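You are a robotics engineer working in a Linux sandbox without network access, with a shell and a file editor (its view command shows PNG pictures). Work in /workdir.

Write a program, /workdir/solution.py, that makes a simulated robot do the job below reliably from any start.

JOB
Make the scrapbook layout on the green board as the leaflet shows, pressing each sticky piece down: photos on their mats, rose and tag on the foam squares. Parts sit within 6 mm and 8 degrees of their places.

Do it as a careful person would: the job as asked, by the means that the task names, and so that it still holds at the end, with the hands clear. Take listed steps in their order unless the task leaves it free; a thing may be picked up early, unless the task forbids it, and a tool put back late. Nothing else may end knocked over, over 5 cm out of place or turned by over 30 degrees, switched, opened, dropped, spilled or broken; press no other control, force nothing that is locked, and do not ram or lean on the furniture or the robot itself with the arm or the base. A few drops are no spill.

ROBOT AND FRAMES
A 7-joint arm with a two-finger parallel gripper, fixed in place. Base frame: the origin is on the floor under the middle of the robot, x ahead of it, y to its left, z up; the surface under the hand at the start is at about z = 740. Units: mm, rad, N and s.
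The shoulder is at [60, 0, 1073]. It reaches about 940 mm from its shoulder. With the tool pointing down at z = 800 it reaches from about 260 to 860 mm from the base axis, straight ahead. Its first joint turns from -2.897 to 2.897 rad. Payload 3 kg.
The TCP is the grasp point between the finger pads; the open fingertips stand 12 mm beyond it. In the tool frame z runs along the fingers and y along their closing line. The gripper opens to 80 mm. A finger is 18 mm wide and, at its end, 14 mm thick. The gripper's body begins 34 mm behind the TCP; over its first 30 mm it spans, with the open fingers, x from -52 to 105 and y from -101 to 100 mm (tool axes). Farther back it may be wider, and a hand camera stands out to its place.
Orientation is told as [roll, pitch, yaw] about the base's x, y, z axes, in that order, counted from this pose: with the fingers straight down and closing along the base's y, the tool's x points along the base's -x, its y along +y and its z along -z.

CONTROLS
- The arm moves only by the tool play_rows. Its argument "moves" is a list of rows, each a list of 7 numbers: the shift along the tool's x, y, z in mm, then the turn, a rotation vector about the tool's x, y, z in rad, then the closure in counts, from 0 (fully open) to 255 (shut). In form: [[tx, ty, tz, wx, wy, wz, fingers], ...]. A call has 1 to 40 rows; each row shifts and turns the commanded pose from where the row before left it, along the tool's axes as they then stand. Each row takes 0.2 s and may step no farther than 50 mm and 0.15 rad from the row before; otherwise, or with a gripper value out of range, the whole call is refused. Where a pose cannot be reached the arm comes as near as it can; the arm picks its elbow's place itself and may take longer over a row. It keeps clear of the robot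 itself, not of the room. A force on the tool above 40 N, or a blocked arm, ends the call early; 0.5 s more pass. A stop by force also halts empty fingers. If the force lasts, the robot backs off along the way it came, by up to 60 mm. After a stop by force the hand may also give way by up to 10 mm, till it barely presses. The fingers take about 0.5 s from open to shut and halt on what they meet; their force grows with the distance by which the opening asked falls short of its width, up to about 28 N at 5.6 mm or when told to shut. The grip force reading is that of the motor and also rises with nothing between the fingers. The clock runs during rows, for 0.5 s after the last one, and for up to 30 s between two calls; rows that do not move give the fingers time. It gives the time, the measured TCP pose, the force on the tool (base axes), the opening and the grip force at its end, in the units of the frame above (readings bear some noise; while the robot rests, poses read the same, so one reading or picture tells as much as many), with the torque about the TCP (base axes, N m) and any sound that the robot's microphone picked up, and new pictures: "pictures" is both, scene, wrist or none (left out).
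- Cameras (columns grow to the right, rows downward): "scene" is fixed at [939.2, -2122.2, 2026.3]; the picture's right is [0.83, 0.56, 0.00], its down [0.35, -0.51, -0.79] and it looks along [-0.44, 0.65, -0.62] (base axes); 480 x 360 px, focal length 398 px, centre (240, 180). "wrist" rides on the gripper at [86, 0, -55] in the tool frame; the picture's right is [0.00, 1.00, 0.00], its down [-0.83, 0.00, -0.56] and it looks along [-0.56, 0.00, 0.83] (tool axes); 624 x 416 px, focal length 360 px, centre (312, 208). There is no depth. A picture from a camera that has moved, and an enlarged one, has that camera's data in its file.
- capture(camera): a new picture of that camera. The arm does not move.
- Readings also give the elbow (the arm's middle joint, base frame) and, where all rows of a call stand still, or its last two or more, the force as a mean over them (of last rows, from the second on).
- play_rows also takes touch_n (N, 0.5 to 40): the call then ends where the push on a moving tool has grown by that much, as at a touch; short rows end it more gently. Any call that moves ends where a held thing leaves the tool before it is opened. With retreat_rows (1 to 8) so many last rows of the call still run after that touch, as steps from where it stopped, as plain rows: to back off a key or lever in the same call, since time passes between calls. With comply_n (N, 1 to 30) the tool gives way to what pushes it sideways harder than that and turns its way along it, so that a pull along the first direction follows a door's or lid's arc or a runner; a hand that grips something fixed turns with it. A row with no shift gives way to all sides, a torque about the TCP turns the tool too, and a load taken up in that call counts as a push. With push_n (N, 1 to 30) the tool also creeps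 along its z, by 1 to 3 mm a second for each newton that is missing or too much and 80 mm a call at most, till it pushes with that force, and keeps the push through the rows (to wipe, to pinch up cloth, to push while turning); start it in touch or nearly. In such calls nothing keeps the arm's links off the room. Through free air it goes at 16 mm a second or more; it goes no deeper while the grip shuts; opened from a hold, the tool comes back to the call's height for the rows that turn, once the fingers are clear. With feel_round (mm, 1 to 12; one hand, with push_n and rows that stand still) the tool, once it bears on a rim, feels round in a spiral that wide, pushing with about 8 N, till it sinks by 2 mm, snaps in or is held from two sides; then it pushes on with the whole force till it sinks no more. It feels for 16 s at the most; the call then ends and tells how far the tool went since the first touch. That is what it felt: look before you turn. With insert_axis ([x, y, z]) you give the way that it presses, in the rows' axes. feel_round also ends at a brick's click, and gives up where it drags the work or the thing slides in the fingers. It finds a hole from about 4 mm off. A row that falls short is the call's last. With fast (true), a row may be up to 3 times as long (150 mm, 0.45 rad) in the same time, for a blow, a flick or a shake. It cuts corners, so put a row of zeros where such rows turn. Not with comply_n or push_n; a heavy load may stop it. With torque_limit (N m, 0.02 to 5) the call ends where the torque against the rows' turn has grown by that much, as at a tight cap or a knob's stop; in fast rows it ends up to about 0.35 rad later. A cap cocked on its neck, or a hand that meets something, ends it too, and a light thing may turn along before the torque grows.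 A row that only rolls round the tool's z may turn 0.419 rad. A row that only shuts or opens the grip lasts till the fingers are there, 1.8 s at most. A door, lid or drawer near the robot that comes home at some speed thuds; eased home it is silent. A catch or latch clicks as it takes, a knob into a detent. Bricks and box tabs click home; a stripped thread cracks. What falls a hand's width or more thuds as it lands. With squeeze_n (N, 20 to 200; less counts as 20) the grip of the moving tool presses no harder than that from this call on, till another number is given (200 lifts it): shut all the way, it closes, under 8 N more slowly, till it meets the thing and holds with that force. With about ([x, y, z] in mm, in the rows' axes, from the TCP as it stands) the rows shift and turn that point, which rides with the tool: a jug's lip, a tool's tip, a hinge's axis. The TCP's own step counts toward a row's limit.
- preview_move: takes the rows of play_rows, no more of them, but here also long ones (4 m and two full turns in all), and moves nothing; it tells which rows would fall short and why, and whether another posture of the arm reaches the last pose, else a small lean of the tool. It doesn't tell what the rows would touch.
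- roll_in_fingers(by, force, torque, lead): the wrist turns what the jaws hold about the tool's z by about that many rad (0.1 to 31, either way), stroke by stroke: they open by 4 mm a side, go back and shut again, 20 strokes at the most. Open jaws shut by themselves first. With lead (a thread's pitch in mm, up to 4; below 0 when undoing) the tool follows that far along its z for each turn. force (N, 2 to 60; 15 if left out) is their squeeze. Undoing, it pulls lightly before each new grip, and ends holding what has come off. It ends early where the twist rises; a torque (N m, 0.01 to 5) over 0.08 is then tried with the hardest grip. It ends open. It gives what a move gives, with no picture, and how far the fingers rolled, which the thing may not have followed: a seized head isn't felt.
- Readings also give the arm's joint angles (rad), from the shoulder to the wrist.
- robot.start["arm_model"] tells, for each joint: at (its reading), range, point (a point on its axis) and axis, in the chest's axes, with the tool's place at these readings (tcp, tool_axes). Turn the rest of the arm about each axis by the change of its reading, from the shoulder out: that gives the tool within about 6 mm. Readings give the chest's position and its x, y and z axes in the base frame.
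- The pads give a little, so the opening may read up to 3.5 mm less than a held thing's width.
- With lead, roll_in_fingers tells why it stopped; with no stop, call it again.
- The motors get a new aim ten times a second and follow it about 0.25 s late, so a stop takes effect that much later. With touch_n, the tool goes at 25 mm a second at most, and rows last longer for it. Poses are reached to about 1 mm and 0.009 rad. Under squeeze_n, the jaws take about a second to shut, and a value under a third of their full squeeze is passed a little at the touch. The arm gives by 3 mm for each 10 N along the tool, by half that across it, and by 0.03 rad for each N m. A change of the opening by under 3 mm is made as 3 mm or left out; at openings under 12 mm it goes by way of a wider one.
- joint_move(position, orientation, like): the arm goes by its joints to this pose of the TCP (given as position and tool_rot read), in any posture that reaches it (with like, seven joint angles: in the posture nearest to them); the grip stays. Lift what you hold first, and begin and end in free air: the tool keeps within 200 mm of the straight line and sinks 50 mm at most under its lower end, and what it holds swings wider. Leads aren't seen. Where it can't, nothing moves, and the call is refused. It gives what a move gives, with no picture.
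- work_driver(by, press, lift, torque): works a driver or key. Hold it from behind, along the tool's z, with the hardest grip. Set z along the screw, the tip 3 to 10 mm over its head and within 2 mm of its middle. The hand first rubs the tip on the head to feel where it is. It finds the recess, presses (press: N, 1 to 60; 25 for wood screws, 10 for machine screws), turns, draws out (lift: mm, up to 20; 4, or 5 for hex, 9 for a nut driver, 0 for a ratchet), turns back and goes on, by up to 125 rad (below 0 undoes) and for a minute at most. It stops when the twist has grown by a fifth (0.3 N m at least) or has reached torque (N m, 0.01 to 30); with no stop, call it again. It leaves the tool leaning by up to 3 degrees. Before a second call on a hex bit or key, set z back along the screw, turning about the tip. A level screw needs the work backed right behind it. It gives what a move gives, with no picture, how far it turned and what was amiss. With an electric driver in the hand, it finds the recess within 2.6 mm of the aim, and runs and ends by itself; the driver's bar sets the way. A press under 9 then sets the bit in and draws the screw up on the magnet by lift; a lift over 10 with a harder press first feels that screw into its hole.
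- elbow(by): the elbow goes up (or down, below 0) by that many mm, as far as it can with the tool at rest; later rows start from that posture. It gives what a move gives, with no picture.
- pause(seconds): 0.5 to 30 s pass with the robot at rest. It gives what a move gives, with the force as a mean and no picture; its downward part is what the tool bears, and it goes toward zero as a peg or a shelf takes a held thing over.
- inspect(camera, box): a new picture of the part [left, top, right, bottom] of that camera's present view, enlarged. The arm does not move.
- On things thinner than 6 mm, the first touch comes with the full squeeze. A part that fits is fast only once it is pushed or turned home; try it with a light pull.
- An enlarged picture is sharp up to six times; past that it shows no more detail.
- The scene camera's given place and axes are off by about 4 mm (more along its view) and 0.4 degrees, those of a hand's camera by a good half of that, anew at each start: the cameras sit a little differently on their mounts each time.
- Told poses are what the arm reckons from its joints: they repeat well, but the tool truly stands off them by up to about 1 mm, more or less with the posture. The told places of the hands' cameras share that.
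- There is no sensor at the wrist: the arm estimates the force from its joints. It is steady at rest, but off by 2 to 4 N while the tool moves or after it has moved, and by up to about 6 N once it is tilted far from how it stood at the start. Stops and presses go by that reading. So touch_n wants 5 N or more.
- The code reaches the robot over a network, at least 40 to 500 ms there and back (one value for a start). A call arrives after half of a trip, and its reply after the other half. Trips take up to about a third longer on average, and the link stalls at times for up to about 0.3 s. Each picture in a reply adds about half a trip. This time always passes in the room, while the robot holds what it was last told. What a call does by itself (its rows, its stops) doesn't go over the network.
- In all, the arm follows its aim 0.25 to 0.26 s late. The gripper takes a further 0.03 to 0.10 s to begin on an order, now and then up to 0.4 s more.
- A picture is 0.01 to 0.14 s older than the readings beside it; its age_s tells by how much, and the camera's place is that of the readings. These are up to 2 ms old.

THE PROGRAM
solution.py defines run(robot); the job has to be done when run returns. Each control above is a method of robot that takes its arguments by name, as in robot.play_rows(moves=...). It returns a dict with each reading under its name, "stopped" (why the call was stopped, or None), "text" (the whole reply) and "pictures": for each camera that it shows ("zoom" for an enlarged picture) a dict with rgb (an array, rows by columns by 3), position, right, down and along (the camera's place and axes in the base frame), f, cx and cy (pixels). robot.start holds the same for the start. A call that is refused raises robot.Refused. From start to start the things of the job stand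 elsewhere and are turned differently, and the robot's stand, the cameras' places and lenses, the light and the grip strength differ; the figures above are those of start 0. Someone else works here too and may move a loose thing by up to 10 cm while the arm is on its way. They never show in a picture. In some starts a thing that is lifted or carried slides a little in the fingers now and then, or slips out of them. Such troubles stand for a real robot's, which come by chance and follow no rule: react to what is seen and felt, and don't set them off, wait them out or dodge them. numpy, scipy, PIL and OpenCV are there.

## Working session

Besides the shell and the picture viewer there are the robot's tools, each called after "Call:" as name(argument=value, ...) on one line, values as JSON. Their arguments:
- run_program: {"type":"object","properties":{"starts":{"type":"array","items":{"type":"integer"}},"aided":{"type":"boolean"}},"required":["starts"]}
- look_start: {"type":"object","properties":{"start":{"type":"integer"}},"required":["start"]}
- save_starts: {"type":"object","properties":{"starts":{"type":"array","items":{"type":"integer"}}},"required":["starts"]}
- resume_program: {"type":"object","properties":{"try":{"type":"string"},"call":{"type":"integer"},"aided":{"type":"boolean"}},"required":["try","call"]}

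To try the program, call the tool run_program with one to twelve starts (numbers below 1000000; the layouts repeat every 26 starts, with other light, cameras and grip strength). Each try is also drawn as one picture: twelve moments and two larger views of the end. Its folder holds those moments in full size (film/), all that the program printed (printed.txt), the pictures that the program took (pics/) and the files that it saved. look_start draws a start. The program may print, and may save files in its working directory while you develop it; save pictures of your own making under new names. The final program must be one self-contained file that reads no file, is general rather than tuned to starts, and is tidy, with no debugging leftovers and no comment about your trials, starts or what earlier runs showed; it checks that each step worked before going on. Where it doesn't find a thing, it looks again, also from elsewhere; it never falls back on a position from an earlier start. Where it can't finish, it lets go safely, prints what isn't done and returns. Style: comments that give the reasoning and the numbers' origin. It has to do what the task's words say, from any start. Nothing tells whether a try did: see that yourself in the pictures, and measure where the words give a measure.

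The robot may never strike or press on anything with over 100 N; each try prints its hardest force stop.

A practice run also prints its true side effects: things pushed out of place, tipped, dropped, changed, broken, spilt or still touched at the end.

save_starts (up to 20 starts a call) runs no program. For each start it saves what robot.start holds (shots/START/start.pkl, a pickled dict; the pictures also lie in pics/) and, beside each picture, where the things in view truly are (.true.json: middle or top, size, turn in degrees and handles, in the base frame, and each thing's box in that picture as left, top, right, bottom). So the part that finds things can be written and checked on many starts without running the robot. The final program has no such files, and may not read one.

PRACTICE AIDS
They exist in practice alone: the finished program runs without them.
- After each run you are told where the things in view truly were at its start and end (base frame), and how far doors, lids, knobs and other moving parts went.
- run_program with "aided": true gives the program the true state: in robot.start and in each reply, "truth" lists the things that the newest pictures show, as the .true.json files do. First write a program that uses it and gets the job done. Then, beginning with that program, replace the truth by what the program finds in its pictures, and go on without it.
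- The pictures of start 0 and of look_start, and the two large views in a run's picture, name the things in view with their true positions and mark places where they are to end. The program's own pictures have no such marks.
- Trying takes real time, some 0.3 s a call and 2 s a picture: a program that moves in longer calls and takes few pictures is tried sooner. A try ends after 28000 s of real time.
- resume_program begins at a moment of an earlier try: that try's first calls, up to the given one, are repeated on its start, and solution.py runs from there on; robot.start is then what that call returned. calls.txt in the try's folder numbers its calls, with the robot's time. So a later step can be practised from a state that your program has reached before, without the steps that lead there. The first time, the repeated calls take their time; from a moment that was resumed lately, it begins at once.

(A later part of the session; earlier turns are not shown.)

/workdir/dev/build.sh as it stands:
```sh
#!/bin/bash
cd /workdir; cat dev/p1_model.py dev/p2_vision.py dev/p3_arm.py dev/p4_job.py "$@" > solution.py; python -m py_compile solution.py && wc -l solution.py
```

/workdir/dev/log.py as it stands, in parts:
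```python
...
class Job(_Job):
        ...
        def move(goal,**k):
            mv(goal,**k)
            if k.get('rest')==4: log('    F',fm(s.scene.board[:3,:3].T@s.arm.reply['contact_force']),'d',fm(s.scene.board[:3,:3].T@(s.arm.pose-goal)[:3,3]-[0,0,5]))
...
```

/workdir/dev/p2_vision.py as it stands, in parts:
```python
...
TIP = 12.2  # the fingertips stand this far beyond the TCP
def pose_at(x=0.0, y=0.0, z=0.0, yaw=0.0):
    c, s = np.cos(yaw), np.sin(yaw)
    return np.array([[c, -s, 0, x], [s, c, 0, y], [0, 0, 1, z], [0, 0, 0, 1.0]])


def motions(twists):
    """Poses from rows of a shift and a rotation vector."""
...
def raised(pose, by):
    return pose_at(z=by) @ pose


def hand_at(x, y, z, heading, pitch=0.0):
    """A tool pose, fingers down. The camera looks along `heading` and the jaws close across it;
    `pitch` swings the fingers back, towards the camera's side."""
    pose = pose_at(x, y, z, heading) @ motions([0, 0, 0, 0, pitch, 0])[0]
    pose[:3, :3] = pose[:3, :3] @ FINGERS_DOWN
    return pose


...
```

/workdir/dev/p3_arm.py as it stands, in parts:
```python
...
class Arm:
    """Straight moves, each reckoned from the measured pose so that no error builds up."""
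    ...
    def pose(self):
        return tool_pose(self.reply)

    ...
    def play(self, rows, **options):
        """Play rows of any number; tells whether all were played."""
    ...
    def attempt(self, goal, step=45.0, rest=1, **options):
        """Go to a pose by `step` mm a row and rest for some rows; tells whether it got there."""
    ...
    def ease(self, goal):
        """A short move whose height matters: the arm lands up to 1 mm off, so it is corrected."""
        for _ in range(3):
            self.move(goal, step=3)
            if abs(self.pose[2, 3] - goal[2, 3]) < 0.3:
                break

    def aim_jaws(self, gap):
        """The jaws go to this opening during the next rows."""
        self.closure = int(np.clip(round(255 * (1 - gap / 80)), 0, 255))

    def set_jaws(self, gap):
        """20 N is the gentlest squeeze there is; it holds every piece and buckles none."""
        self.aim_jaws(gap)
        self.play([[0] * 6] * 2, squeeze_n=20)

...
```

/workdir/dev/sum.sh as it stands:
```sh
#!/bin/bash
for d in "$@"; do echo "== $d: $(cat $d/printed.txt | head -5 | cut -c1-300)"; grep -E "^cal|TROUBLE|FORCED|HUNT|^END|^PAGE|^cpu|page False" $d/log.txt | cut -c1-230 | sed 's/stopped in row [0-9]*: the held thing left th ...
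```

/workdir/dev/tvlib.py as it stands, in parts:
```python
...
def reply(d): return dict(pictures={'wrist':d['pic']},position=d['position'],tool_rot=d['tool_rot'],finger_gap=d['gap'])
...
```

```bash
cd /workdir; dev/sum.sh runs/013_*; grep -h "F \[" runs/013_start{102,116}/log.txt | tr -d '\n' | cut -c1-1500
```

```text
== runs/013_start102: All pieces are pressed down on their places.
cal z 747.3 [-5.4 -1.2 1.4] err [0.5 -1.0 -0.5] yaw 0.1 tilt 0/0
END red ma 0.0/-1, grey m 1.0/-1, lake p 0.0/0, azalea 1.0/0, leaf s 1.0/-1, P 1.0/-2, A 1.0/-1, R 0.0/0, K 1.0/-1, left f 1.0/0, right  144.4/0, tag 1.4/0, rose 1.4/0
PAGE [-1.4 1.1 1.5 0.2] t 428.2
cpu 22.409341900999998
== runs/013_start110: All pieces are pressed down on their places.
cal z 747.8 [0.5 0.5 0.7] err [0.3 0.3 0.0] yaw -0.1 tilt 0/0
END red ma 1.6/-1, grey m 0.8/0, lake p 0.8/0, azalea 0.8/0, leaf s 0.3/-1, P 1.9/1, A 1.1/-1, R 1.3/-1, K 0.7/0, left f unseen, right  unseen, tag 0.2/1, rose 0.7/1
PAGE [-1.7 2.4 1.5 0.2] t 489.7
cpu 22.056847809
== runs/013_start116: All pieces are pressed down on their places.
cal z 747.8 [-1.0 -2.8 -2.3] err [-0.4 -0.8 0.0] yaw 0.1 tilt 0/0
END red ma 1.0/0, grey m 0.0/0, lake p 1.0/0, azalea 0.0/0, leaf s 1.0/-1, P 1.4/1, A 1.0/-1, R 1.4/0, K 1.0/1, left f unseen, right  unseen, tag 1.0/0, rose 1.0/0
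PAGE [-0.1 0.6 1.5 0.3] t 394.4
cpu 22.058224299
== runs/013_start129: All pieces are pressed down on their places.
cal z 746.7 [3.7 0.6 -2.5] err [0.3 -0.8 -1.1] yaw 0.2 tilt 0/0
END red ma 2.1/0, grey m 0.7/0, lake p 0.7/0, azalea 0.5/0, leaf s 0.7/-1, P 0.5/0, A 0.3/-1, R 2.3/0, K 1.1/0, left f 1.7/0, right  144.4/0, tag 0.2/0, rose 1.1/0
PAGE [-0.2 1.7 1.5 0.3] t 412.5
cpu 22.002516669000002
    F [-0.5 -1.1 13.9] d [0.0 0.6 -0.3]    F [0.7 -1.7 11.1] d [-1.5 0.3 -0.1]    F [-1.8 -0.5 13.6] d [-0.2 0.2 -0.3]    F [0.6 -4.7 11.4] d [-0.7 0.8 -0.4]    F [0.3 -3.4 11.3] d [-0.2 1.1 -0.2]    F [0.1 -1.6 7.8] d [-0.2 1.3 -0.4]    F [-1.5 -0.1 7.9] d [-0.8 -0.0 -0.1]    F [-2.9 -1.7 8.6] d [-0.0 1.3 -0.2]    F [-1.1 -1.6 11.1] d [-0.3 0.8 -0.1]    F [-0.1 -1.1 10.6] d [-0.6 1.3 0.0]    F [-0.8 -1.5 9.6] d [-0.4 0.9 0.0]    F [-1.3 -2.4 9.1] d [-0.5 1.2 -0.1]    F [-1.8 -1.3 10.4] d [-0.9 0.8 -0.2]    F [0.7 -1.0 12.6] d [0.1 0.9 -0.3]    F [-4.1 -3.6 15.6] d [-0.1 0.5 -0.3]    F [-3.3 -0.2 15.5] d [0.1 0.9 -0.6]    F [-0.8 -3.1 11.4] d [-0.5 0.7 -0.5]    F [0.2 2.4 11.7] d [-0.7 0.8 -0.2]    F [-0.5 -3.1 14.1] d [0.0 0.8 -0.2]    F [-1.5 -1.0 11.3] d [0.1 1.4 -0.3]    F [-2.7 0.1 11.9] d [-0.4 1.1 -0.3]    F [-1.4 -1.8 12.4] d [1.2 1.1 -0.1]    F [-1.3 -1.5 12.5] d [0.0 1.9 -0.1]    F [-0.4 -1.5 15.4] d [0.2 0.9 -0.3]    F [-4.1 -1.4 11.9] d [-0.5 0.5 -0.2]    F [0.6 -1.1 14.6] d [0.0 0.6 -0.4]
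```

```bash
cd /workdir && tail -4 runs/013_start116/calls.txt | cut -c1-200; cat > dev/tilt.py <<'EOF'


def run(robot):
    import types
    T={t['name']:t for t in robot.capture(camera='wrist')['truth']}
    st=dict(robot.start); st.setdefault('chest position',[0,0,1073])
    arm=Arm.__new__(Arm); arm.robot,arm.reply,arm.closure=robot,robot.play_rows(moves=[[0]*7]),0
    arm.shoulder=np.array([60,0,1073.]); arm.twist_range=np.array([-2.077,3.648])
    x,y,z=T['journaling tag']['centre']; h=0.0
    arm.aim_jaws(56); arm.move(hand_at(x+5,y,800,h)); arm.move(hand_at(x+5,y,749.5+TIP,h),step=4,touch_n=8)
    arm.closure=255; arm.play([[0]*6]*3,squeeze_n=200); print(arm.gap)
    print(arm.attempt(hand_at(x+5,y,930,h),step=10),arm.reply['stopped'],arm.reply['contact_force'])
    p=arm.pose@motions([0,0,0,0,0,0])[0]
    g=hand_at(x+5,y,960,h)@motions([0,0,0,-1.0,0,0])[0]
    print(arm.attempt(g,step=10),arm.reply['stopped'],arm.gap)
    robot.pause(seconds=3); robot.capture(camera='scene')
EOF
dev/build.sh dev/tilt.py
```

```text
272 391.1 s capture
273 394.4 s play_rows
274 394.5 s capture
275 396.2 s play_rows
1113 solution.py
```

Call:
resume_program(try="013_start116", call=273, aided=true)

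```text
start 116: the program ran to its end; ended at 411 s after 9 calls; force stops 0; side effects: pg tag is still touched; picture: runs/014_start116/film.png
truly, at the start (base frame, mm): grey photo mat middle [570.0, 430.0, 754.0], turned -90.0 degrees; azalea photo middle [570.0, 325.0, 754.0], turned -90.0 degrees; red photo mat middle [465.0, 425.0, 754.0], turned -90.0 degrees; lake photo middle [370.0, 425.0, 754.0], turned -90.0 degrees; large foam square middle [465.0, 315.0, 755.0], turned -90.0 degrees; chipboard rose middle [375.0, 320.0, 754.0], turned -90.0 degrees; journaling tag middle [390.0, -225.0, 754.0], turned -90.0 degrees; facing page middle [480.0, 100.0, 747.0], turned -90.0 degrees; green project board middle [480.0, 100.0, 746.0], turned -90.0 degrees
truly, at the end (base frame, mm): grey photo mat middle [436.0, 95.0, 748.0], turned -90.0 degrees; azalea photo middle [436.0, 95.0, 750.0], turned -90.0 degrees; red photo mat middle [398.0, 6.0, 748.0], turned -90.0 degrees; lake photo middle [398.0, 6.0, 750.0], turned -90.0 degrees; large foam square middle [456.0, 7.0, 750.0], turned -90.0 degrees; chipboard rose middle [465.0, 149.0, 753.0], turned -90.0 degrees; journaling tag middle [454.0, 14.0, 955.0], turned -89.0 degrees; leaf sprig middle [395.0, 162.0, 748.0], turned -91.0 degrees; letter p tile middle [524.0, 103.0, 749.0], turned -89.0 degrees; letter a tile middle [524.0, 61.0, 749.0], turned -91.0 degrees; letter r tile middle [524.0, 19.0, 749.0], turned -90.0 degrees; letter k tile middle [524.0, -25.0, 749.0], turned -89.0 degrees; facing page middle [481.0, 100.0, 747.0], turned -90.0 degrees; green project board middle [480.0, 100.0, 746.0], turned -90.0 degrees; scrapbook layout leaflet middle [773.0, 211.0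, 873.0], turned -95.0 degrees
42.7
True None [0.4, 3.4, -0.2]
True None 42.7
```

```bash
cd /workdir && ls; ls runs; ls dev; cat runs/014_start116/calls.txt | tail -10
```

```text
__pycache__
dev
g1.png
pics
runs
shots
solution.py
start0
tmp_show.py
002_start1
004_start0
005_start0
006_start0
007_start0
008_start0
009_start1
009_start2
009_start3
009_start4
009_start5
009_start6
009_start7
009_start8
010_start0
011_start1
011_start12
011_start2
011_start25
011_start6
011_start8
012_start101
013_start102
013_start110
013_start116
013_start129
014_start116
aid.py
aided2.py
avg.pkl
base.py
boards.py
build.sh
cal.pkl
col1.py
crop1.py
crop2.py
crop3.py
crop4.py
crop5.py
g1.py
gl.py
layouts.py
log.py
mos.py
p1_model.py
p2_vision.py
p3_arm.py
p4_job.py
sum.sh
tilt.py
trace.py
tv1.py
tv2.py
tv3.py
tv4.py
tv5.py
tvlib.py
vis.py
273 394.4 s play_rows
274 394.4 s capture
275 395.3 s play_rows
276 396.7 s play_rows
277 399.4 s play_rows
278 400.8 s play_rows
279 405.0 s play_rows
280 407.4 s play_rows
281 410.9 s pause
282 411.0 s capture
```

```bash
cd /workdir && ls pics | head -30; ls runs/002_start1 runs/002_start1/pics; for i in 004 005 006 007 008; do echo == $i; cat runs/${i}_start0/printed.txt | head -24 | cut -c1-170; done
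```

```text
a.png
avg_a.png
avg_b.png
b.png
crops_a.png
leaflet_top.png
mosaic.png
mosaic_s.png
p_azalea_photo.png
p_chipboard_rose.png
p_foamL.png
p_journaling_tag.png
p_lake_photo.png
p_leaf_sprig.png
p_letter_a_tile.png
p_letter_k_tile.png
p_letter_p_tile.png
p_letter_r_tile.png
page_a.png
rails_a.png
rails_b.png
tv1.png
tv3.png
views_a.png
runs/002_start1:
pics

runs/002_start1/pics:
000_scene.json
000_scene.png
000_wrist.json
000_wrist.png
== 004
[{'name': 'grey photo mat', 'centre': [170.0, 707.0, 754.0], 'size': [58.0, 84.0, 2.0], 'yaw': -45.0, 'tilt': 0, 'foot_top_z': [753.0, 755.0]}, {'name': 'azalea photo', '
time_s: 1.8
position: [359.6, 431.4, 1050.1]
tool_rot: [-0.002, -0.002, 0.79]
contact_force: [-1.1, -1.3, 0.2]
torque: [-0.18, -0.09, -0.11]
finger_gap: 80.0
gripper_force: 0.0
joint angles: [0.883, -0.045, 0.08, 2.18, 0.002, 1.005, 0.171]
elbow: [98.0, 57.1, 1392.1]
joints allow a turn about the tool's z of: [1.745, -3.665]
chest position: [0.0, 0.1, 1072.9]
chest axes: [[1.0, 0.0, 0.0], [0.0, 1.0, 0.0], [0.0, 0.0, 1.0]]
time_s: 3.2
position: [359.5, 459.6, 999.7]
tool_rot: [-0.002, -0.452, 0.783]
contact_force: [-2.2, -1.9, -1.0]
torque: [0.05, -0.3, -0.07]
finger_gap: 80.0
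gripper_force: 0.2
joint angles: [0.857, -0.033, 0.12, 2.471, -0.312, 0.271, 0.478]
elbow: [99.0, 60.1, 1392.0]
joints allow a turn about the tool's z of: [1.571, -4.014]
chest position: [0.0, 0.1, 1072.9]
== 005
time_s: 7.5
position: [444.9, 148.4, 800.6]
tool_rot: [-0.005, -0.499, 0.79]
contact_force: [0.8, -1.7, -0.2]
torque: [-0.08, 0.35, -0.06]
finger_gap: 80.0
gripper_force: 0.1
joint angles: [0.695, 0.276, -0.234, 2.56, 2.257, 0.265, -2.531]
elbow: [198.0, 90.0, 1355.2]
joints allow a turn about the tool's z of: [5.411, -1.222]
chest position: [0.0, 0.1, 1072.9]
chest axes: [[1.0, 0.0, 0.0], [0.0, 1.0, 0.0], [0.0, 0.0, 1.0]]
time_s: 17.5
position: [14.0, 467.3, 799.9]
tool_rot: [0.002, -0.499, 0.784]
contact_force: [0.7, -1.0, 0.2]
torque: [-0.09, 0.3, -0.01]
finger_gap: 80.0
gripper_force: 0.1
joint angles: [0.271, 1.407, 1.353, 2.52, -2.103, 1.536, 2.066]
elbow: [342.0, 162.1, 1106.9]
joints allow a turn about the tool's z of: [0.0, -5.934]
chest position: [0.0, 0.1, 1072.9]
chest axes: [[1.0, 0.0001, -0.0001], [-0.0001, 1.0, 0.0], [0.0001, 0.0, 1.0]]
== 006
 p [-8.e-01 -5.e-01  8.e+02] F [-0.8, -1.0, 0.5] gap 0.0 21.8 None t 1.8 []
 p [-5.000e-01 -1.000e-01  7.654e+02] F [-1.0, 1.3, 0.9] gap 0.0 21.8 None t 2.6 []
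z762 p [-4.00e-01 -4.00e-01  7.62e+02] F [-3.0, 0.3, -0.1] gap 0.0 21.0 None t 3.4 []
z761 p [-3.00e-01 -4.00e-01  7.61e+02] F [-2.3, 0.6, -0.1] gap 0.0 21.3 None t 4.2 []
z760 p [-2.000e-01 -6.000e-01  7.602e+02] F [-2.1, 1.0, -0.4] gap 0.0 21.6 None t 5.0 []
z759 p [-2.000e-01 -6.000e-01  7.598e+02] F [-1.5, 0.6, 1.2] gap 0.0 21.6 None t 5.8 []
z758 p [-1.000e-01 -6.000e-01  7.597e+02] F [-1.8, 0.1, 2.6] gap 0.0 22.5 None t 6.6 []
z757 p [-2.000e-01 -5.000e-01  7.597e+02] F [-2.2, -0.5, 5.1] gap 0.0 22.2 None t 7.4 []
z756 p [-2.000e-01 -5.000e-01  7.597e+02] F [-2.7, -1.4, 7.6] gap 0.0 21.4 None t 8.2 []
z755 p [-3.000e-01 -4.000e-01  7.597e+02] F [-3.3, -2.1, 10.0] gap 0.0 21.4 None t 9.1 []
z754 p [-1.000e-01 -0.000e+00  7.596e+02] F [-3.7, -2.8, 12.7] gap 0.0 21.7 None t 9.9 []
 p [-4.000e-01 -5.000e-01  7.748e+02] F [-2.2, 2.0, -0.4] gap 0.0 21.4 None t 10.7 []
STOP stopped in row 5: the force on the tool changed by as much as was asked; the commanded pose now lies on the row's line, as far along as the tool got
touch p [-4.000e-01 -2.000e-01  7.597e+02] F [-0.1, -0.5, 1.0] gap 0.0 21.5 stopped in row 5: the force on the tool changed by as much as was asked; the commanded pose no
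pause p [-4.000e-01 -2.000e-01  7.597e+02] F [0.0, -0.4, 0.9] gap 0.0 21.9 None t 13.4 []
above p [-325.3  -14.7  820. ] F [-0.3, 0.0, -0.7] gap 73.7 0.1 None t 17.5 []
   TRUE red photo mat [-324.8  -15.2  754. ] 0.0 0 [753.0, 755.0] {}
down p [-324.7  -14.6  763.7] F [-2.2, 0.3, -0.3] gap 73.7 0.0 None t 18.7 []
   TRUE red photo mat [-324.8  -15.2  754. ] 0.0 0 [753.0, 755.0] {}
shut p [-324.8  -15.   763.5] F [-2.2, 0.6, 0.1] gap 57.1 17.4 None t 20.6 []
   TRUE red photo mat [-324.8  -15.2  754. ] 0.0 0 [753.0, 755.0] {}
lift p [-324.7  -15.3  789.8] F [-1.6, 1.2, -1.4] gap 57.1 16.5 None t 21.4 []
   TRUE red photo mat [-324.8  -15.2  781. ] 0.0 0 [780.0, 782.0] {}
over p [ 93.8 -81.2 789.5] F [-0.6, 0.4, -1.0] gap 57.1 16.7 None t 24.8 []
== 007
red photo mat shut p [-325.1  -14.8  764.2] F [-0.8, 0.1, -0.3] gap 57.1 17.7  t 6.8 []
over p [ 93.8 -82.9 790.2] F [-1.7, 0.6, -1.2] gap 57.1 17.7  t 10.2 []
   TRUE red photo mat [ 93.8 -83.1 781. ] 0.0 0 [779.0, 782.0] {}
   TRUE facing page [ -0.2  -0.4 747. ] 0.0 0 [746.0, 747.0] {}
low p [ 93.8 -82.  761.2] F [-2.7, 1.7, -0.1] gap 57.1 17.5  t 11.1 []
open p [ 93.8 -82.4 760.7] F [-1.9, 1.6, 0.0] gap 64.1 0.1  t 12.3 []
   TRUE red photo mat [ 94.5 -82.4 748. ] 0.0 0 [747.0, 749.0] {}
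   TRUE facing page [ -0.2  -0.4 747. ] 0.0 0 [746.0, 747.0] {}
shove p [  94.  -123.   761.1] F [-1.7, -0.5, 0.9] gap 0.0 22.2  t 16.9 []
   TRUE red photo mat [ 93.8 -80.3 748. ] 0.0 0 [747.0, 749.0] {}
   TRUE facing page [ -0.2  -0.4 747. ] 0.0 0 [746.0, 747.0] {}
press 2 p [ 94.  -82.8 761.8] F [-2.1, 0.4, -0.3] gap 0.0 21.0  t 22.5 []
release p [ 93.6 -82.6 765.6] F [-0.4, 1.2, -2.3] gap 0.0 22.3  t 23.5 []
   TRUE red photo mat [ 93.8 -80.3 748. ] 0.0 0 [747.0, 749.0] {}
   TRUE facing page [ -0.2  -0.4 747. ] 0.0 0 [746.0, 747.0] {}
shove p [ 93.5 -44.7 761.3] F [0.3, 1.1, -0.9] gap 0.0 22.1  t 27.9 []
   TRUE red photo mat [ 93.1 -86.6 748. ] -1.0 0 [747.0, 749.0] {}
   TRUE facing page [  0.5  -5.3 747. ] -1.0 0 [746.0, 747.0] {}
press 4 p [ 94.  -87.8 761.6] F [-2.1, -0.9, 1.1] gap 0.0 22.2  t 33.6 []
release p [ 94.6 -88.  765.8] F [-1.1, 0.3, -1.7] gap 0.0 22.1  t 34.6 []
   TRUE red photo mat [ 93.1 -86.6 748. ] -1.0 0 [747.0, 749.0] {}
   TRUE facing page [  0.5  -5.3 747. ] -1.0 0 [746.0, 747.0] {}
shove p [  94.1 -125.2  761.2] F [-2.2, -0.6, -1.1] gap 0.0 21.6  t 39.1 []
   TRUE red photo mat [ 93.8 -83.1 748. ] 0.0 0 [747.0, 749.0] {}
== 008
red photo mat shut p [-325.1  -14.8  764.2] F [-0.8, 0.1, -0.3] gap 57.1 17.7  t 6.8 []
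over p [ 93.8 -82.9 790.2] F [-1.7, 0.6, -1.2] gap 57.1 17.7  t 10.2 []
   TRUE red photo mat [ 93.8 -83.1 781. ] 0.0 0 [779.0, 782.0] {}
   TRUE facing page [ -0.2  -0.4 747. ] 0.0 0 [746.0, 747.0] {}
low p [ 93.7 -82.5 761.5] F [-1.0, 0.7, 1.3] gap 57.1 18.4  t 11.9 []
open p [ 93.7 -82.5 761.5] F [-1.1, 0.7, 1.3] gap 64.1 0.0  t 13.1 []
   TRUE red photo mat [ 94.5 -82.4 748. ] 0.0 0 [747.0, 749.0] {}
   TRUE facing page [ -0.2  -0.4 747. ] 0.0 0 [746.0, 747.0] {}
press 12 p [ 93.6 -82.3 761.3] F [-3.9, -1.3, 12.4] gap 0.0 21.9  t 18.8 []
release p [ 93.8 -82.3 766.4] F [-2.3, 0.4, -0.3] gap 0.0 22.7  t 20.0 []
   TRUE red photo mat [ 94.5 -82.4 748. ] 0.0 0 [747.0, 749.0] {}
   TRUE facing page [  0.5   0.4 747. ] 0.0 0 [746.0, 747.0] {}
grey photo mat shut p [-329.9   90.1  763.9] F [-2.3, -0.2, 0.0] gap 57.1 16.8  t 27.0 []
over p [  6.2 -45.  790.4] F [-1.0, 0.2, -1.5] gap 57.1 16.4  t 30.2 []
   TRUE grey photo mat [  6.2 -44.9 781. ] 0.0 0 [780.0, 782.0] {}
   TRUE facing page [  0.5   0.4 747. ] 0.0 0 [746.0, 747.0] {}
low p [  5.8 -44.8 761.4] F [-1.8, 0.0, 0.5] gap 57.1 16.8  t 31.9 []
open p [  5.8 -44.8 761.3] F [-1.8, -0.3, -0.3] gap 64.1 0.1  t 33.1 []
   TRUE grey photo mat [  6.2 -44.9 748. ] 0.0 0 [747.0, 749.0] {}
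   TRUE facing page [ -0.2  -0.4 747. ] 0.0 0 [746.0, 747.0] {}
press 12 p [  4.9 -45.4 761.5] F [-2.9, -2.3, 10.9] gap 0.0 17.9  t 38.3 []
release p [  5.2 -45.4 765.4] F [-1.6, 0.6, -0.6] gap 0.0 18.0  t 39.5 []
   TRUE grey photo mat [  5.4 -44.2 748. ] 0.0 0 [747.0, 749.0] {}
   TRUE facing page [ -0.2   1.1 747. ] 0.0 0 [746.0, 747.0] {}
```

View /workdir/pics/leaflet_top.png

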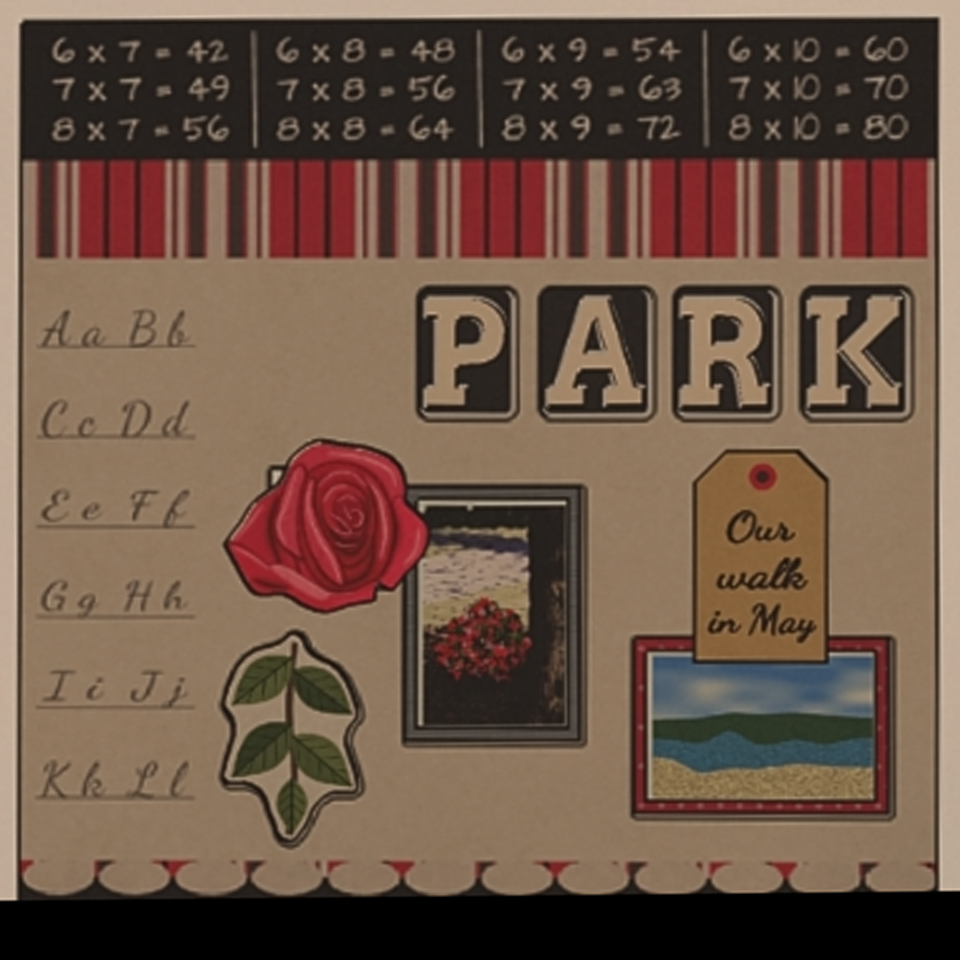

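```bash
cd /workdir && ls runs/004_start0/pics runs/005_start0/pics | grep png | tr '\n' ' '; tail -32 runs/008_start0/printed.txt | cut -c1-130
```

```text
000_scene.png 000_wrist.png 001_wrist.png 002_wrist.png 003_zoom.png 004_zoom.png 005_zoom.png 006_zoom.png 007_zoom.png 008_wrist.png 010_zoom.png 011_wrist.png 012_zoom.png 013_wrist.png 015_zoom.png 000_scene.png 000_wrist.png 002_wrist.png 003_zoom.png 004_zoom.png 005_zoom.png 008_wrist.png 009_zoom.png 010_zoom.png 014_wrist.png 015_zoom.png 016_zoom.png 017_zoom.png 020_wrist.png 021_wrist.png 029_wrist.png    TRUE large foam square [-49.7 -14.5 750. ] 0.0 0 [747.0, 752.0] {}
   TRUE large foam square [ 94.5 -23.  750. ] 0.0 0 [747.0, 752.0] {}
   TRUE facing page [ -0.2   2.5 747. ] 0.0 0 [746.0, 747.0] {}
press 12 p [ 93.3 -23.6 764.5] F [-3.8, -1.4, 10.1] gap 0.0 12.7  t 209.3 []
release p [ 93.5 -23.5 767.7] F [-2.7, 0.0, -0.8] gap 0.0 12.7  t 210.5 []
   TRUE large foam square [-49.7 -14.5 750. ] 0.0 0 [747.0, 752.0] {}
   TRUE large foam square [ 94.5 -23.  750. ] 0.0 0 [747.0, 752.0] {}
   TRUE facing page [ -0.2   2.5 747. ] 0.0 0 [746.0, 747.0] {}
journaling tag shut p [324.9 -90.7 764.5] F [-1.9, 1.6, 0.4] gap 43.2 18.2  t 215.8 []
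over p [ 92.8 -24.1 790.4] F [-1.3, -1.1, -1.0] gap 43.2 18.0  t 218.5 []
   TRUE journaling tag [ 93.1 -23.  780. ] 0.0 0 [779.0, 781.0] {}
   TRUE facing page [ -0.2   2.5 747. ] 0.0 0 [746.0, 747.0] {}
low p [ 94.5 -24.  764.1] F [-1.2, 0.8, -0.1] gap 43.2 18.0  t 220.1 []
open p [ 94.5 -23.9 764.4] F [-1.3, 0.8, 0.1] gap 50.2 0.0  t 221.5 []
   TRUE journaling tag [ 94.5 -23.  754. ] 0.0 0 [752.0, 755.0] {}
   TRUE facing page [ -0.2   2.5 747. ] 0.0 0 [746.0, 747.0] {}
press 12 p [ 93.3 -23.6 766.4] F [-2.6, -1.2, 11.5] gap 0.6 0.0  t 226.6 []
release p [ 93.5 -23.9 770.2] F [-1.3, 2.2, 0.7] gap 0.6 0.1  t 227.8 []
   TRUE journaling tag [ 93.8 -22.3 754. ] 0.0 0 [752.0, 755.0] {}
   TRUE facing page [ -0.2   2.5 747. ] 0.0 0 [746.0, 747.0] {}
chipboard rose shut p [-219.9 -105.2  763.2] F [-1.2, 0.4, 0.7] gap 55.7 16.0  t 234.9 []
over p [-50.4 -13.6 790.1] F [-3.2, 1.2, -0.1] gap 55.7 16.8  t 237.3 []
   TRUE chipboard rose [-51.1 -13.1 781. ] 0.0 0 [780.0, 782.0] {}
   TRUE facing page [ -0.2   2.5 747. ] 0.0 0 [746.0, 747.0] {}
low p [-49.8 -13.4 764.4] F [-1.2, 1.9, 0.4] gap 55.7 17.1  t 238.9 []
open p [-49.8 -13.4 764. ] F [-1.8, 2.0, 0.7] gap 62.9 0.0  t 240.3 []
   TRUE chipboard rose [-50.4 -13.8 753. ] 0.0 0 [752.0, 754.0] {}
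   TRUE facing page [ -0.2   2.5 747. ] 0.0 0 [746.0, 747.0] {}
press 12 p [-49.8 -14.  766.6] F [-2.8, -2.9, 9.9] gap 0.0 0.0  t 245.5 []
release p [-49.6 -14.1 769.5] F [-1.6, 1.3, -0.6] gap 0.0 0.1  t 246.7 []
   TRUE chipboard rose [-50.4 -13.8 753. ] 0.0 0 [752.0, 754.0] {}
   TRUE facing page [ -0.2   2.5 747. ] 0.0 0 [746.0, 747.0] {}
```

```bash
cd /workdir && python -c "
from PIL import Image
import glob
fs=sorted(glob.glob('runs/004_start0/pics/00[3-7]_zoom.png'))
ims=[Image.open(f).convert('RGB') for f in fs]
print([i.size for i in ims])
ims=[i.resize((520,int(520*i.size[1]/i.size[0]))) for i in ims]
H=max(i.size[1] for i in ims)
o=Image.new('RGB',(1560,2*H))
for k,i in enumerate(ims): o.paste(i,(520*(k%3),H*(k//3)))
o.save('g1.png')"
```

```text
[(624, 416), (624, 416), (624, 416), (624, 416), (624, 416)]
```

View /workdir/g1.png

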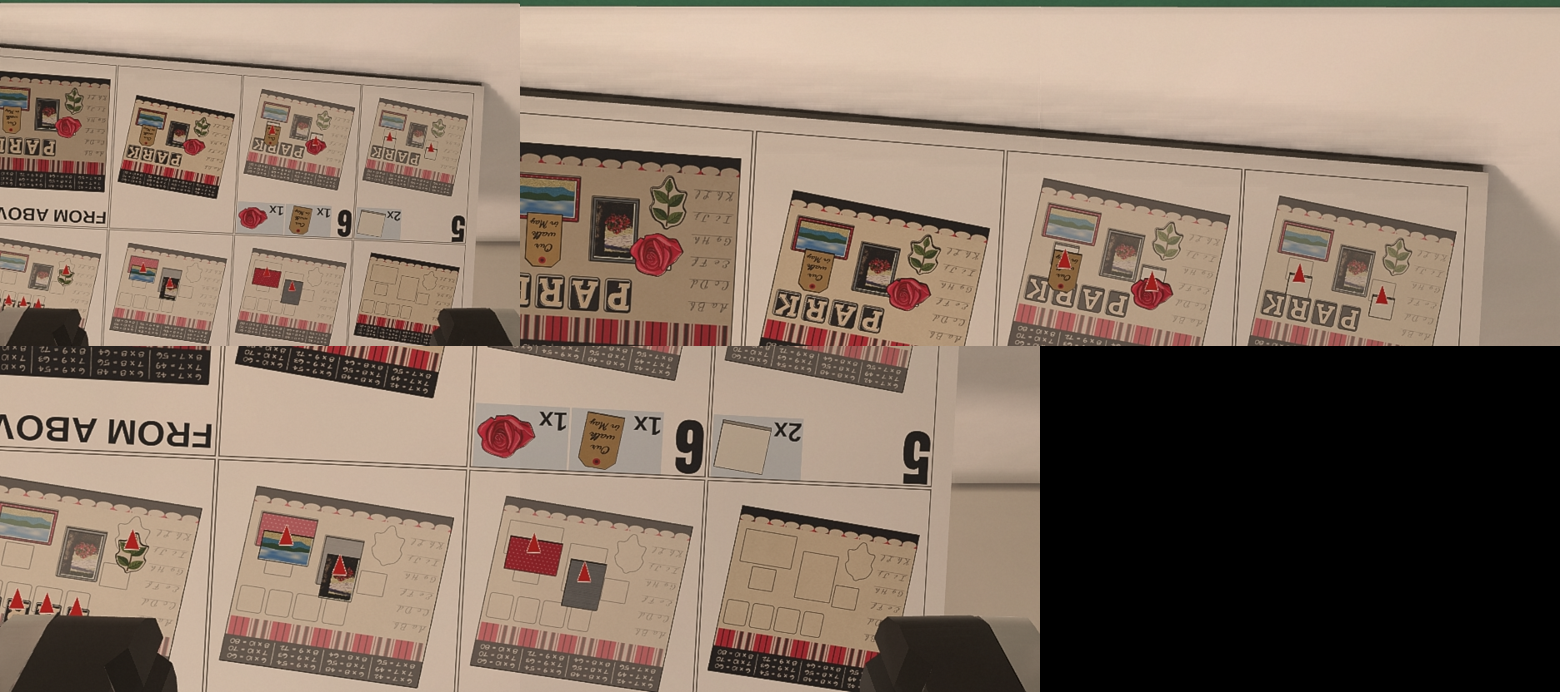

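```bash
cd /workdir && cat > dev/tilt.py <<'EOF'


def mkarm(robot):
    arm=Arm.__new__(Arm); arm.robot,arm.reply,arm.closure=robot,robot.play_rows(moves=[[0]*7]),0
    arm.shoulder=np.array([60,0,1073.]); arm.twist_range=np.array([-2.077,3.648]); return arm
def run(robot):
    def tr(): return {t['name']:t for t in robot.capture(camera='scene')['truth']+robot.capture(camera='wrist')['truth']}
    T=tr(); arm=mkarm(robot)
    def show(tag,n):
        T=tr(); print(tag,T[n]['centre'],'page',T['facing page']['centre'],T['facing page']['tilt'],'F',arm.reply['contact_force'],arm.gap)
    for n,w,h,dx,dy,z in (('journaling tag',56,0,5,0,749.5),('chipboard rose',68,np.pi/2,0,0,749.8),('letter k tile',54,-np.pi/2,0,0,748.3),('leaf sprig',56,0,0,0,748.0)):
        x,y,_=tr()[n]['centre']; x+=dx
        arm.aim_jaws(w); arm.move(hand_at(x,y,800,h)); arm.attempt(hand_at(x,y,z+TIP,h),step=4,touch_n=8); arm.ease(hand_at(x,y,z+TIP,h))
        arm.set_jaws(0); show(n+' grip',n); p=arm.pose
        arm.attempt(pose_at(6,0,0)@p,step=1); show(' side',n); arm.attempt(p,step=1)
        for up in (3,8,20):
            arm.attempt(raised(p,up),step=1); show(' up%d'%up,n)
        arm.attempt(raised(p,0.5),step=2); arm.set_jaws(w); arm.move(raised(p,50))
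EOF
dev/build.sh dev/tilt.py
```

```text
1115 solution.py
```

Call:
resume_program(try="013_start116", call=273, aided=true)

```text
start 116: the program crashed; ended at 448 s after 55 calls; force stops 0; side effects: none; picture: runs/015_start116/film.png
truly, at the start (base frame, mm): grey photo mat middle [570.0, 430.0, 754.0], turned -90.0 degrees; azalea photo middle [570.0, 325.0, 754.0], turned -90.0 degrees; red photo mat middle [465.0, 425.0, 754.0], turned -90.0 degrees; lake photo middle [370.0, 425.0, 754.0], turned -90.0 degrees; large foam square middle [465.0, 315.0, 755.0], turned -90.0 degrees; chipboard rose middle [375.0, 320.0, 754.0], turned -90.0 degrees; journaling tag middle [390.0, -225.0, 754.0], turned -90.0 degrees; facing page middle [480.0, 100.0, 747.0], turned -90.0 degrees; green project board middle [480.0, 100.0, 746.0], turned -90.0 degrees
truly, at the end (base frame, mm): grey photo mat middle [437.0, 95.0, 748.0], turned -90.0 degrees; azalea photo middle [437.0, 95.0, 750.0], turned -90.0 degrees; lake photo middle [400.0, 6.0, 750.0], turned -90.0 degrees; large foam square middle [467.0, 149.0, 750.0], turned -88.0 degrees; chipboard rose middle [468.0, 149.0, 753.0], turned -89.0 degrees; leaf sprig middle [397.0, 162.0, 748.0], turned -91.0 degrees; letter p tile middle [525.0, 103.0, 749.0], turned -89.0 degrees; letter a tile middle [525.0, 61.0, 749.0], turned -91.0 degrees; facing page middle [483.0, 100.0, 747.0], turned -90.0 degrees; green project board middle [480.0, 100.0, 746.0], turned -90.0 degrees; scrapbook layout leaflet middle [773.0, 211.0, 873.0], turned -95.0 degrees
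journaling tag grip [455.0, 7.0, 753.0] page [481.0, 100.0, 747.0] 0 F [0.8, 2.6, 0.2] 43.0
 side [461.0, 7.0, 754.0] page [481.0, 100.0, 747.0] 0 F [1.6, 2.2, -0.2] 43.0
 up3 [455.0, 7.0, 756.0] page [481.0, 100.0, 747.0] 0 F [-1.3, 3.1, -1.7] 43.0
 up8 [456.0, 7.0, 762.0] page [481.0, 100.0, 747.0] 0 F [0.6, 3.3, -0.5] 43.0
 up20 [455.0, 7.0, 773.0] page [481.0, 100.0, 747.0] 0 F [1.6, 3.3, 0.0] 43.0
chipboard rose grip [467.0, 149.0, 753.0] page [483.0, 100.0, 747.0] 0 F [-0.8, 2.1, 0.9] 55.6
 side [473.0, 149.0, 753.0] page [484.0, 100.0, 747.0] 0 F [-0.6, 1.2, -0.1] 55.6
 up3 [467.0, 149.0, 756.0] page [483.0, 100.0, 747.0] 0 F [0.4, 0.5, 0.8] 55.6
 up8 [467.0, 149.0, 761.0] page [483.0, 100.0, 747.0] 0 F [-0.1, 1.0, 0.4] 55.6
 up20 [467.0, 149.0, 773.0] page [483.0, 100.0, 747.0] 0 F [1.0, 0.6, 1.0] 55.6
Traceback (most recent call last):
  File "solution.py", line 1109, in run
    x,y,_=tr()[n]['centre']; x+=dx
          ~~~~^^^
KeyError: 'letter k tile'
```

```bash
cd /workdir
cat > dev/tilt.py <<'EOF'


def mkarm(robot):
    arm=Arm.__new__(Arm); arm.robot,arm.reply,arm.closure=robot,robot.play_rows(moves=[[0]*7]),0
    arm.shoulder=np.array([60,0,1073.]); arm.twist_range=np.array([-2.077,3.648]); return arm
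def run(robot):
    T={}
    def tr():
        T.update({t['name']:t for t in robot.capture(camera='wrist')['truth']}); return T
    tr(); arm=mkarm(robot)
    def test(n,w,h,z):
        x,y,z0=T[n]['centre']
        arm.aim_jaws(w); arm.move(hand_at(x,y,800,h)); arm.attempt(hand_at(x,y,z+TIP,h),step=4,touch_n=8); arm.ease(hand_at(x,y,z+TIP,h))
        arm.set_jaws(0); p=arm.pose; arm.attempt(raised(p,6),step=1); tr()
        print(n,'rose by',T[n]['centre'][2]-z0,'page',T['facing page']['centre'],T['facing page']['tilt'],'F',arm.reply['contact_force'],arm.gap)
        arm.attempt(raised(p,0.3),step=2); arm.set_jaws(w); arm.move(raised(p,50)); tr()
    def press(n,depth,secs):
        x,y,z=T[n]['centre']; top=hand_at(x,y,z+1+TIP,0.0)
        arm.set_jaws(0); arm.move(raised(top,8),step=25); arm.move(raised(top,-depth),step=2.5,rest=2); robot.pause(seconds=secs); arm.play([[0]*6]*2)
        print('press',depth,secs,arm.reply['contact_force'],arm.pose[2,3]-TIP); arm.move(raised(top,40),step=5); tr()
    test('letter k tile',54,-np.pi/2,748.3)
    test('leaf sprig',56,0,748.0)
    test('lake photo',60,-np.pi/2,749.7)
    for d,s in ((5,5),(9,0.5),(13,0.5),(13,5)):
        press('journaling tag',d,s); test('journaling tag',56,0,749.5)
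EOF
dev/build.sh dev/tilt.py
```

```text
1122 solution.py
```

Call:
resume_program(try="013_start116", call=273, aided=true)

```text
start 116: the program crashed; ended at 511 s after 75 calls; force stops 2, the hardest at 52 N; side effects: pg tag is still touched; picture: runs/016_start116/film.png
truly, at the start (base frame, mm): grey photo mat middle [570.0, 430.0, 754.0], turned -90.0 degrees; azalea photo middle [570.0, 325.0, 754.0], turned -90.0 degrees; red photo mat middle [465.0, 425.0, 754.0], turned -90.0 degrees; lake photo middle [370.0, 425.0, 754.0], turned -90.0 degrees; large foam square middle [465.0, 315.0, 755.0], turned -90.0 degrees; chipboard rose middle [375.0, 320.0, 754.0], turned -90.0 degrees; journaling tag middle [390.0, -225.0, 754.0], turned -90.0 degrees; facing page middle [480.0, 100.0, 747.0], turned -90.0 degrees; green project board middle [480.0, 100.0, 746.0], turned -90.0 degrees
truly, at the end (base frame, mm): grey photo mat middle [422.0, 95.0, 748.0], turned -89.0 degrees; azalea photo middle [422.0, 95.0, 750.0], turned -89.0 degrees; red photo mat middle [386.0, -1.0, 748.0], turned -88.0 degrees; lake photo middle [386.0, -1.0, 750.0], turned -89.0 degrees; journaling tag middle [436.0, 1.0, 753.0], turned -89.0 degrees; letter p tile middle [510.0, 100.0, 749.0], turned -88.0 degrees; letter a tile middle [511.0, 58.0, 749.0], turned -89.0 degrees; letter r tile middle [512.0, 16.0, 749.0], turned -89.0 degrees; letter k tile middle [516.0, -28.0, 749.0], turned -88.0 degrees; facing page middle [467.0, 96.0, 747.0], turned -89.0 degrees; green project board middle [480.0, 100.0, 746.0], turned -90.0 degrees; scrapbook layout leaflet middle [773.0, 211.0, 873.0], turned -95.0 degrees
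letter k tile rose by 6.0 page [481.0, 100.0, 747.0] 0 F [0.1, 2.8, -0.6] 40.9
leaf sprig rose by 0.0 page [481.0, 102.0, 747.0] 0 F [0.9, 1.5, 0.2] 0.0
lake photo rose by 0.0 page [466.0, 95.0, 747.0] 0 F [0.4, 1.8, 1.4] 0.0
press 5 5 [-1.5, 1.9, 14.4] 754.1999999999999
journaling tag rose by 6.0 page [466.0, 96.0, 747.0] 0 F [1.4, 3.7, 0.4] 43.0
press 9 0.5 [-5.0, 0.7, 25.3] 754.4
journaling tag rose by 7.0 page [467.0, 96.0, 747.0] 0 F [1.1, 2.3, 0.8] 43.0
Traceback (most recent call last):
  File "solution.py", line 1122, in run
    press('journaling tag',d,s); test('journaling tag',56,0,749.5)
    ~~~~~^^^^^^^^^^^^^^^^^^^^^^
  File "solution.py", line 1116, in press
    arm.set_jaws(0); arm.move(raised(top,8),step=25); arm.move(raised(top,-depth),step=2.5,rest=2); robot.pause(seconds=secs); arm.play([[0]*6]*2)
                                                      ~~~~~~~~^^^^^^^^^^^^^^^^^^^^^^^^^^^^^^^^^^^^
  File "solution.py", line 506, in move
    raise Trouble(self.reply['stopped'])
<run_path>.Trouble: stopped in row 11: the force on the tool passed its limit at 40 N (the readings are from after the stop); the commanded pose is now the measured one
```

```bash
cd /workdir && sed -n 25,200p runs/007_start0/printed.txt | cut -c1-120; tail -32 runs/007_start0/solution.py | cut -c1-220
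```

```text
   TRUE facing page [ -0.2  -1.8 747. ] 0.0 0 [746.0, 747.0] {}
press 7 p [ 93.7 -84.1 761.7] F [-2.8, -0.7, 6.1] gap 0.0 22.0  t 45.0 []
release p [ 93.4 -83.9 765.6] F [-1.3, 0.0, -0.7] gap 0.0 22.0  t 46.0 []
   TRUE red photo mat [ 94.5 -82.4 748. ] 0.0 0 [747.0, 749.0] {}
   TRUE facing page [ -0.2  -1.8 747. ] 0.0 0 [746.0, 747.0] {}
shove p [ 93.5 -46.  761.2] F [-1.3, 0.8, -0.2] gap 0.0 22.1  t 50.5 []
   TRUE red photo mat [ 93.1 -88.  748. ] -1.0 0 [747.0, 749.0] {}
   TRUE facing page [  0.5  -6.7 747. ] -1.0 0 [746.0, 747.0] {}
press 10 p [ 94.2 -89.2 761.4] F [-2.6, -1.5, 11.0] gap 0.0 21.9  t 56.4 []
release p [ 94.1 -89.2 765.3] F [-0.7, -0.2, 0.4] gap 0.0 21.8  t 57.6 []
   TRUE red photo mat [ 93.1 -88.  748. ] -1.0 0 [747.0, 749.0] {}
   TRUE facing page [ -0.2  -6.  747. ] -1.0 0 [746.0, 747.0] {}
shove p [  94.2 -126.1  760.1] F [-2.7, -0.4, 0.3] gap 0.0 22.0  t 62.1 []
   TRUE red photo mat [ 93.8 -83.1 748. ] 0.0 0 [747.0, 749.0] {}
   TRUE facing page [ -0.2  -3.2 747. ] 0.0 0 [746.0, 747.0] {}
press 15 p [ 94.1 -84.6 761.4] F [-1.4, -1.7, 14.0] gap 0.0 21.6  t 68.2 []
release p [ 93.5 -85.7 764.9] F [-2.0, 0.4, 0.0] gap 0.0 21.5  t 69.5 []
   TRUE red photo mat [ 93.8 -83.1 748. ] 0.0 0 [747.0, 749.0] {}
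   TRUE facing page [ -0.2  -3.2 747. ] 0.0 0 [746.0, 747.0] {}
shove p [ 93.9 -47.2 760.7] F [-2.1, 0.0, -0.3] gap 0.0 21.7  t 73.9 []
   TRUE red photo mat [ 91.7 -89.4 748. ] -1.0 0 [747.0, 749.0] {}
   TRUE facing page [ -0.2  -7.4 747. ] -1.0 0 [746.0, 747.0] {}
press 22 p [ 94.  -89.2 761.4] F [-6.0, -2.8, 23.3] gap 0.0 21.9  t 80.2 []
release p [ 94.2 -89.1 764.7] F [-2.5, 0.1, -0.8] gap 0.0 21.9  t 81.7 []
   TRUE red photo mat [ 92.4 -88.7 748. ] -1.0 0 [747.0, 749.0] {}
   TRUE facing page [ -0.2  -7.4 747. ] -1.0 0 [746.0, 747.0] {}
shove p [  94.1 -127.6  759.7] F [-1.2, -0.5, -0.1] gap 0.0 22.1  t 86.1 []
   TRUE red photo mat [ 93.1 -85.2 748. ] -1.0 0 [747.0, 749.0] {}
   TRUE facing page [ -0.9  -3.9 747. ] 0.0 0 [746.0, 747.0] {}
        r=s.go(*h,820,yaw,**pk)
        s.go(*h,753+12.2-dip)
        r=s.hold(255,squeeze_n=20); s.st(n+' shut',r)
        r=s.go(*h,790)
        t=np.array(t)+s.page
        r=s.go(*t,790,**pk); s.st('over',r); s.tr(r,n)
        r=s.go(*t,759.7+lift+base); s.st('low',r)
        r=s.hold(cnt(w+6));s.st('open',r)
        r=s.go(*t,810,**pk); s.tr(r,n)
    def press(s,n,F,dwell=2,off=(0,0),pics=True):
        h,t,sz,th,base,ax=P[n]; t=np.array(t)+s.page+off
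        s.A.grip=255
        s.go(*t,800); z=759.7+base+th
        s.go(*t,z+3)
        s.go(*t,z-F/2.5,step=2); r=s.hold(255,dwell); s.st('press %g'%F,r)
        r=s.go(*t,z+3,step=3); s.st('release',r)
        r=s.go(*t,810,**(dict(pictures='wrist') if pics else {})); s.tr(r,n)
    def shove(s,n,d,by=4):
        h,t,sz,th,base,ax=P[n]; t=np.array(t)+s.page; d=np.array(d); e=abs(d@sz)/2+14
        s.A.grip=255
        s.go(*(t-d*(e+4)),800); s.go(*(t-d*(e+4)),760.2+base)
        r=s.go(*(t-d*(e-by)),760.2+base,step=2); s.st('shove',r)
        s.go(*(t-d*(e+4)),760.2+base)
        r=s.go(*t,810,pictures='wrist'); s.tr(r,n)
def run(robot):
    x=X(robot,(339.4,410.1),-45)
    n='red photo mat'
    x.move(n)
    x.shove(n,(0,1),3)
    for F,d in ((2,-1),(4,1),(7,-1),(10,1),(15,-1),(22,1)):
        x.press(n,F)
        x.shove(n,(0,d),5)
```

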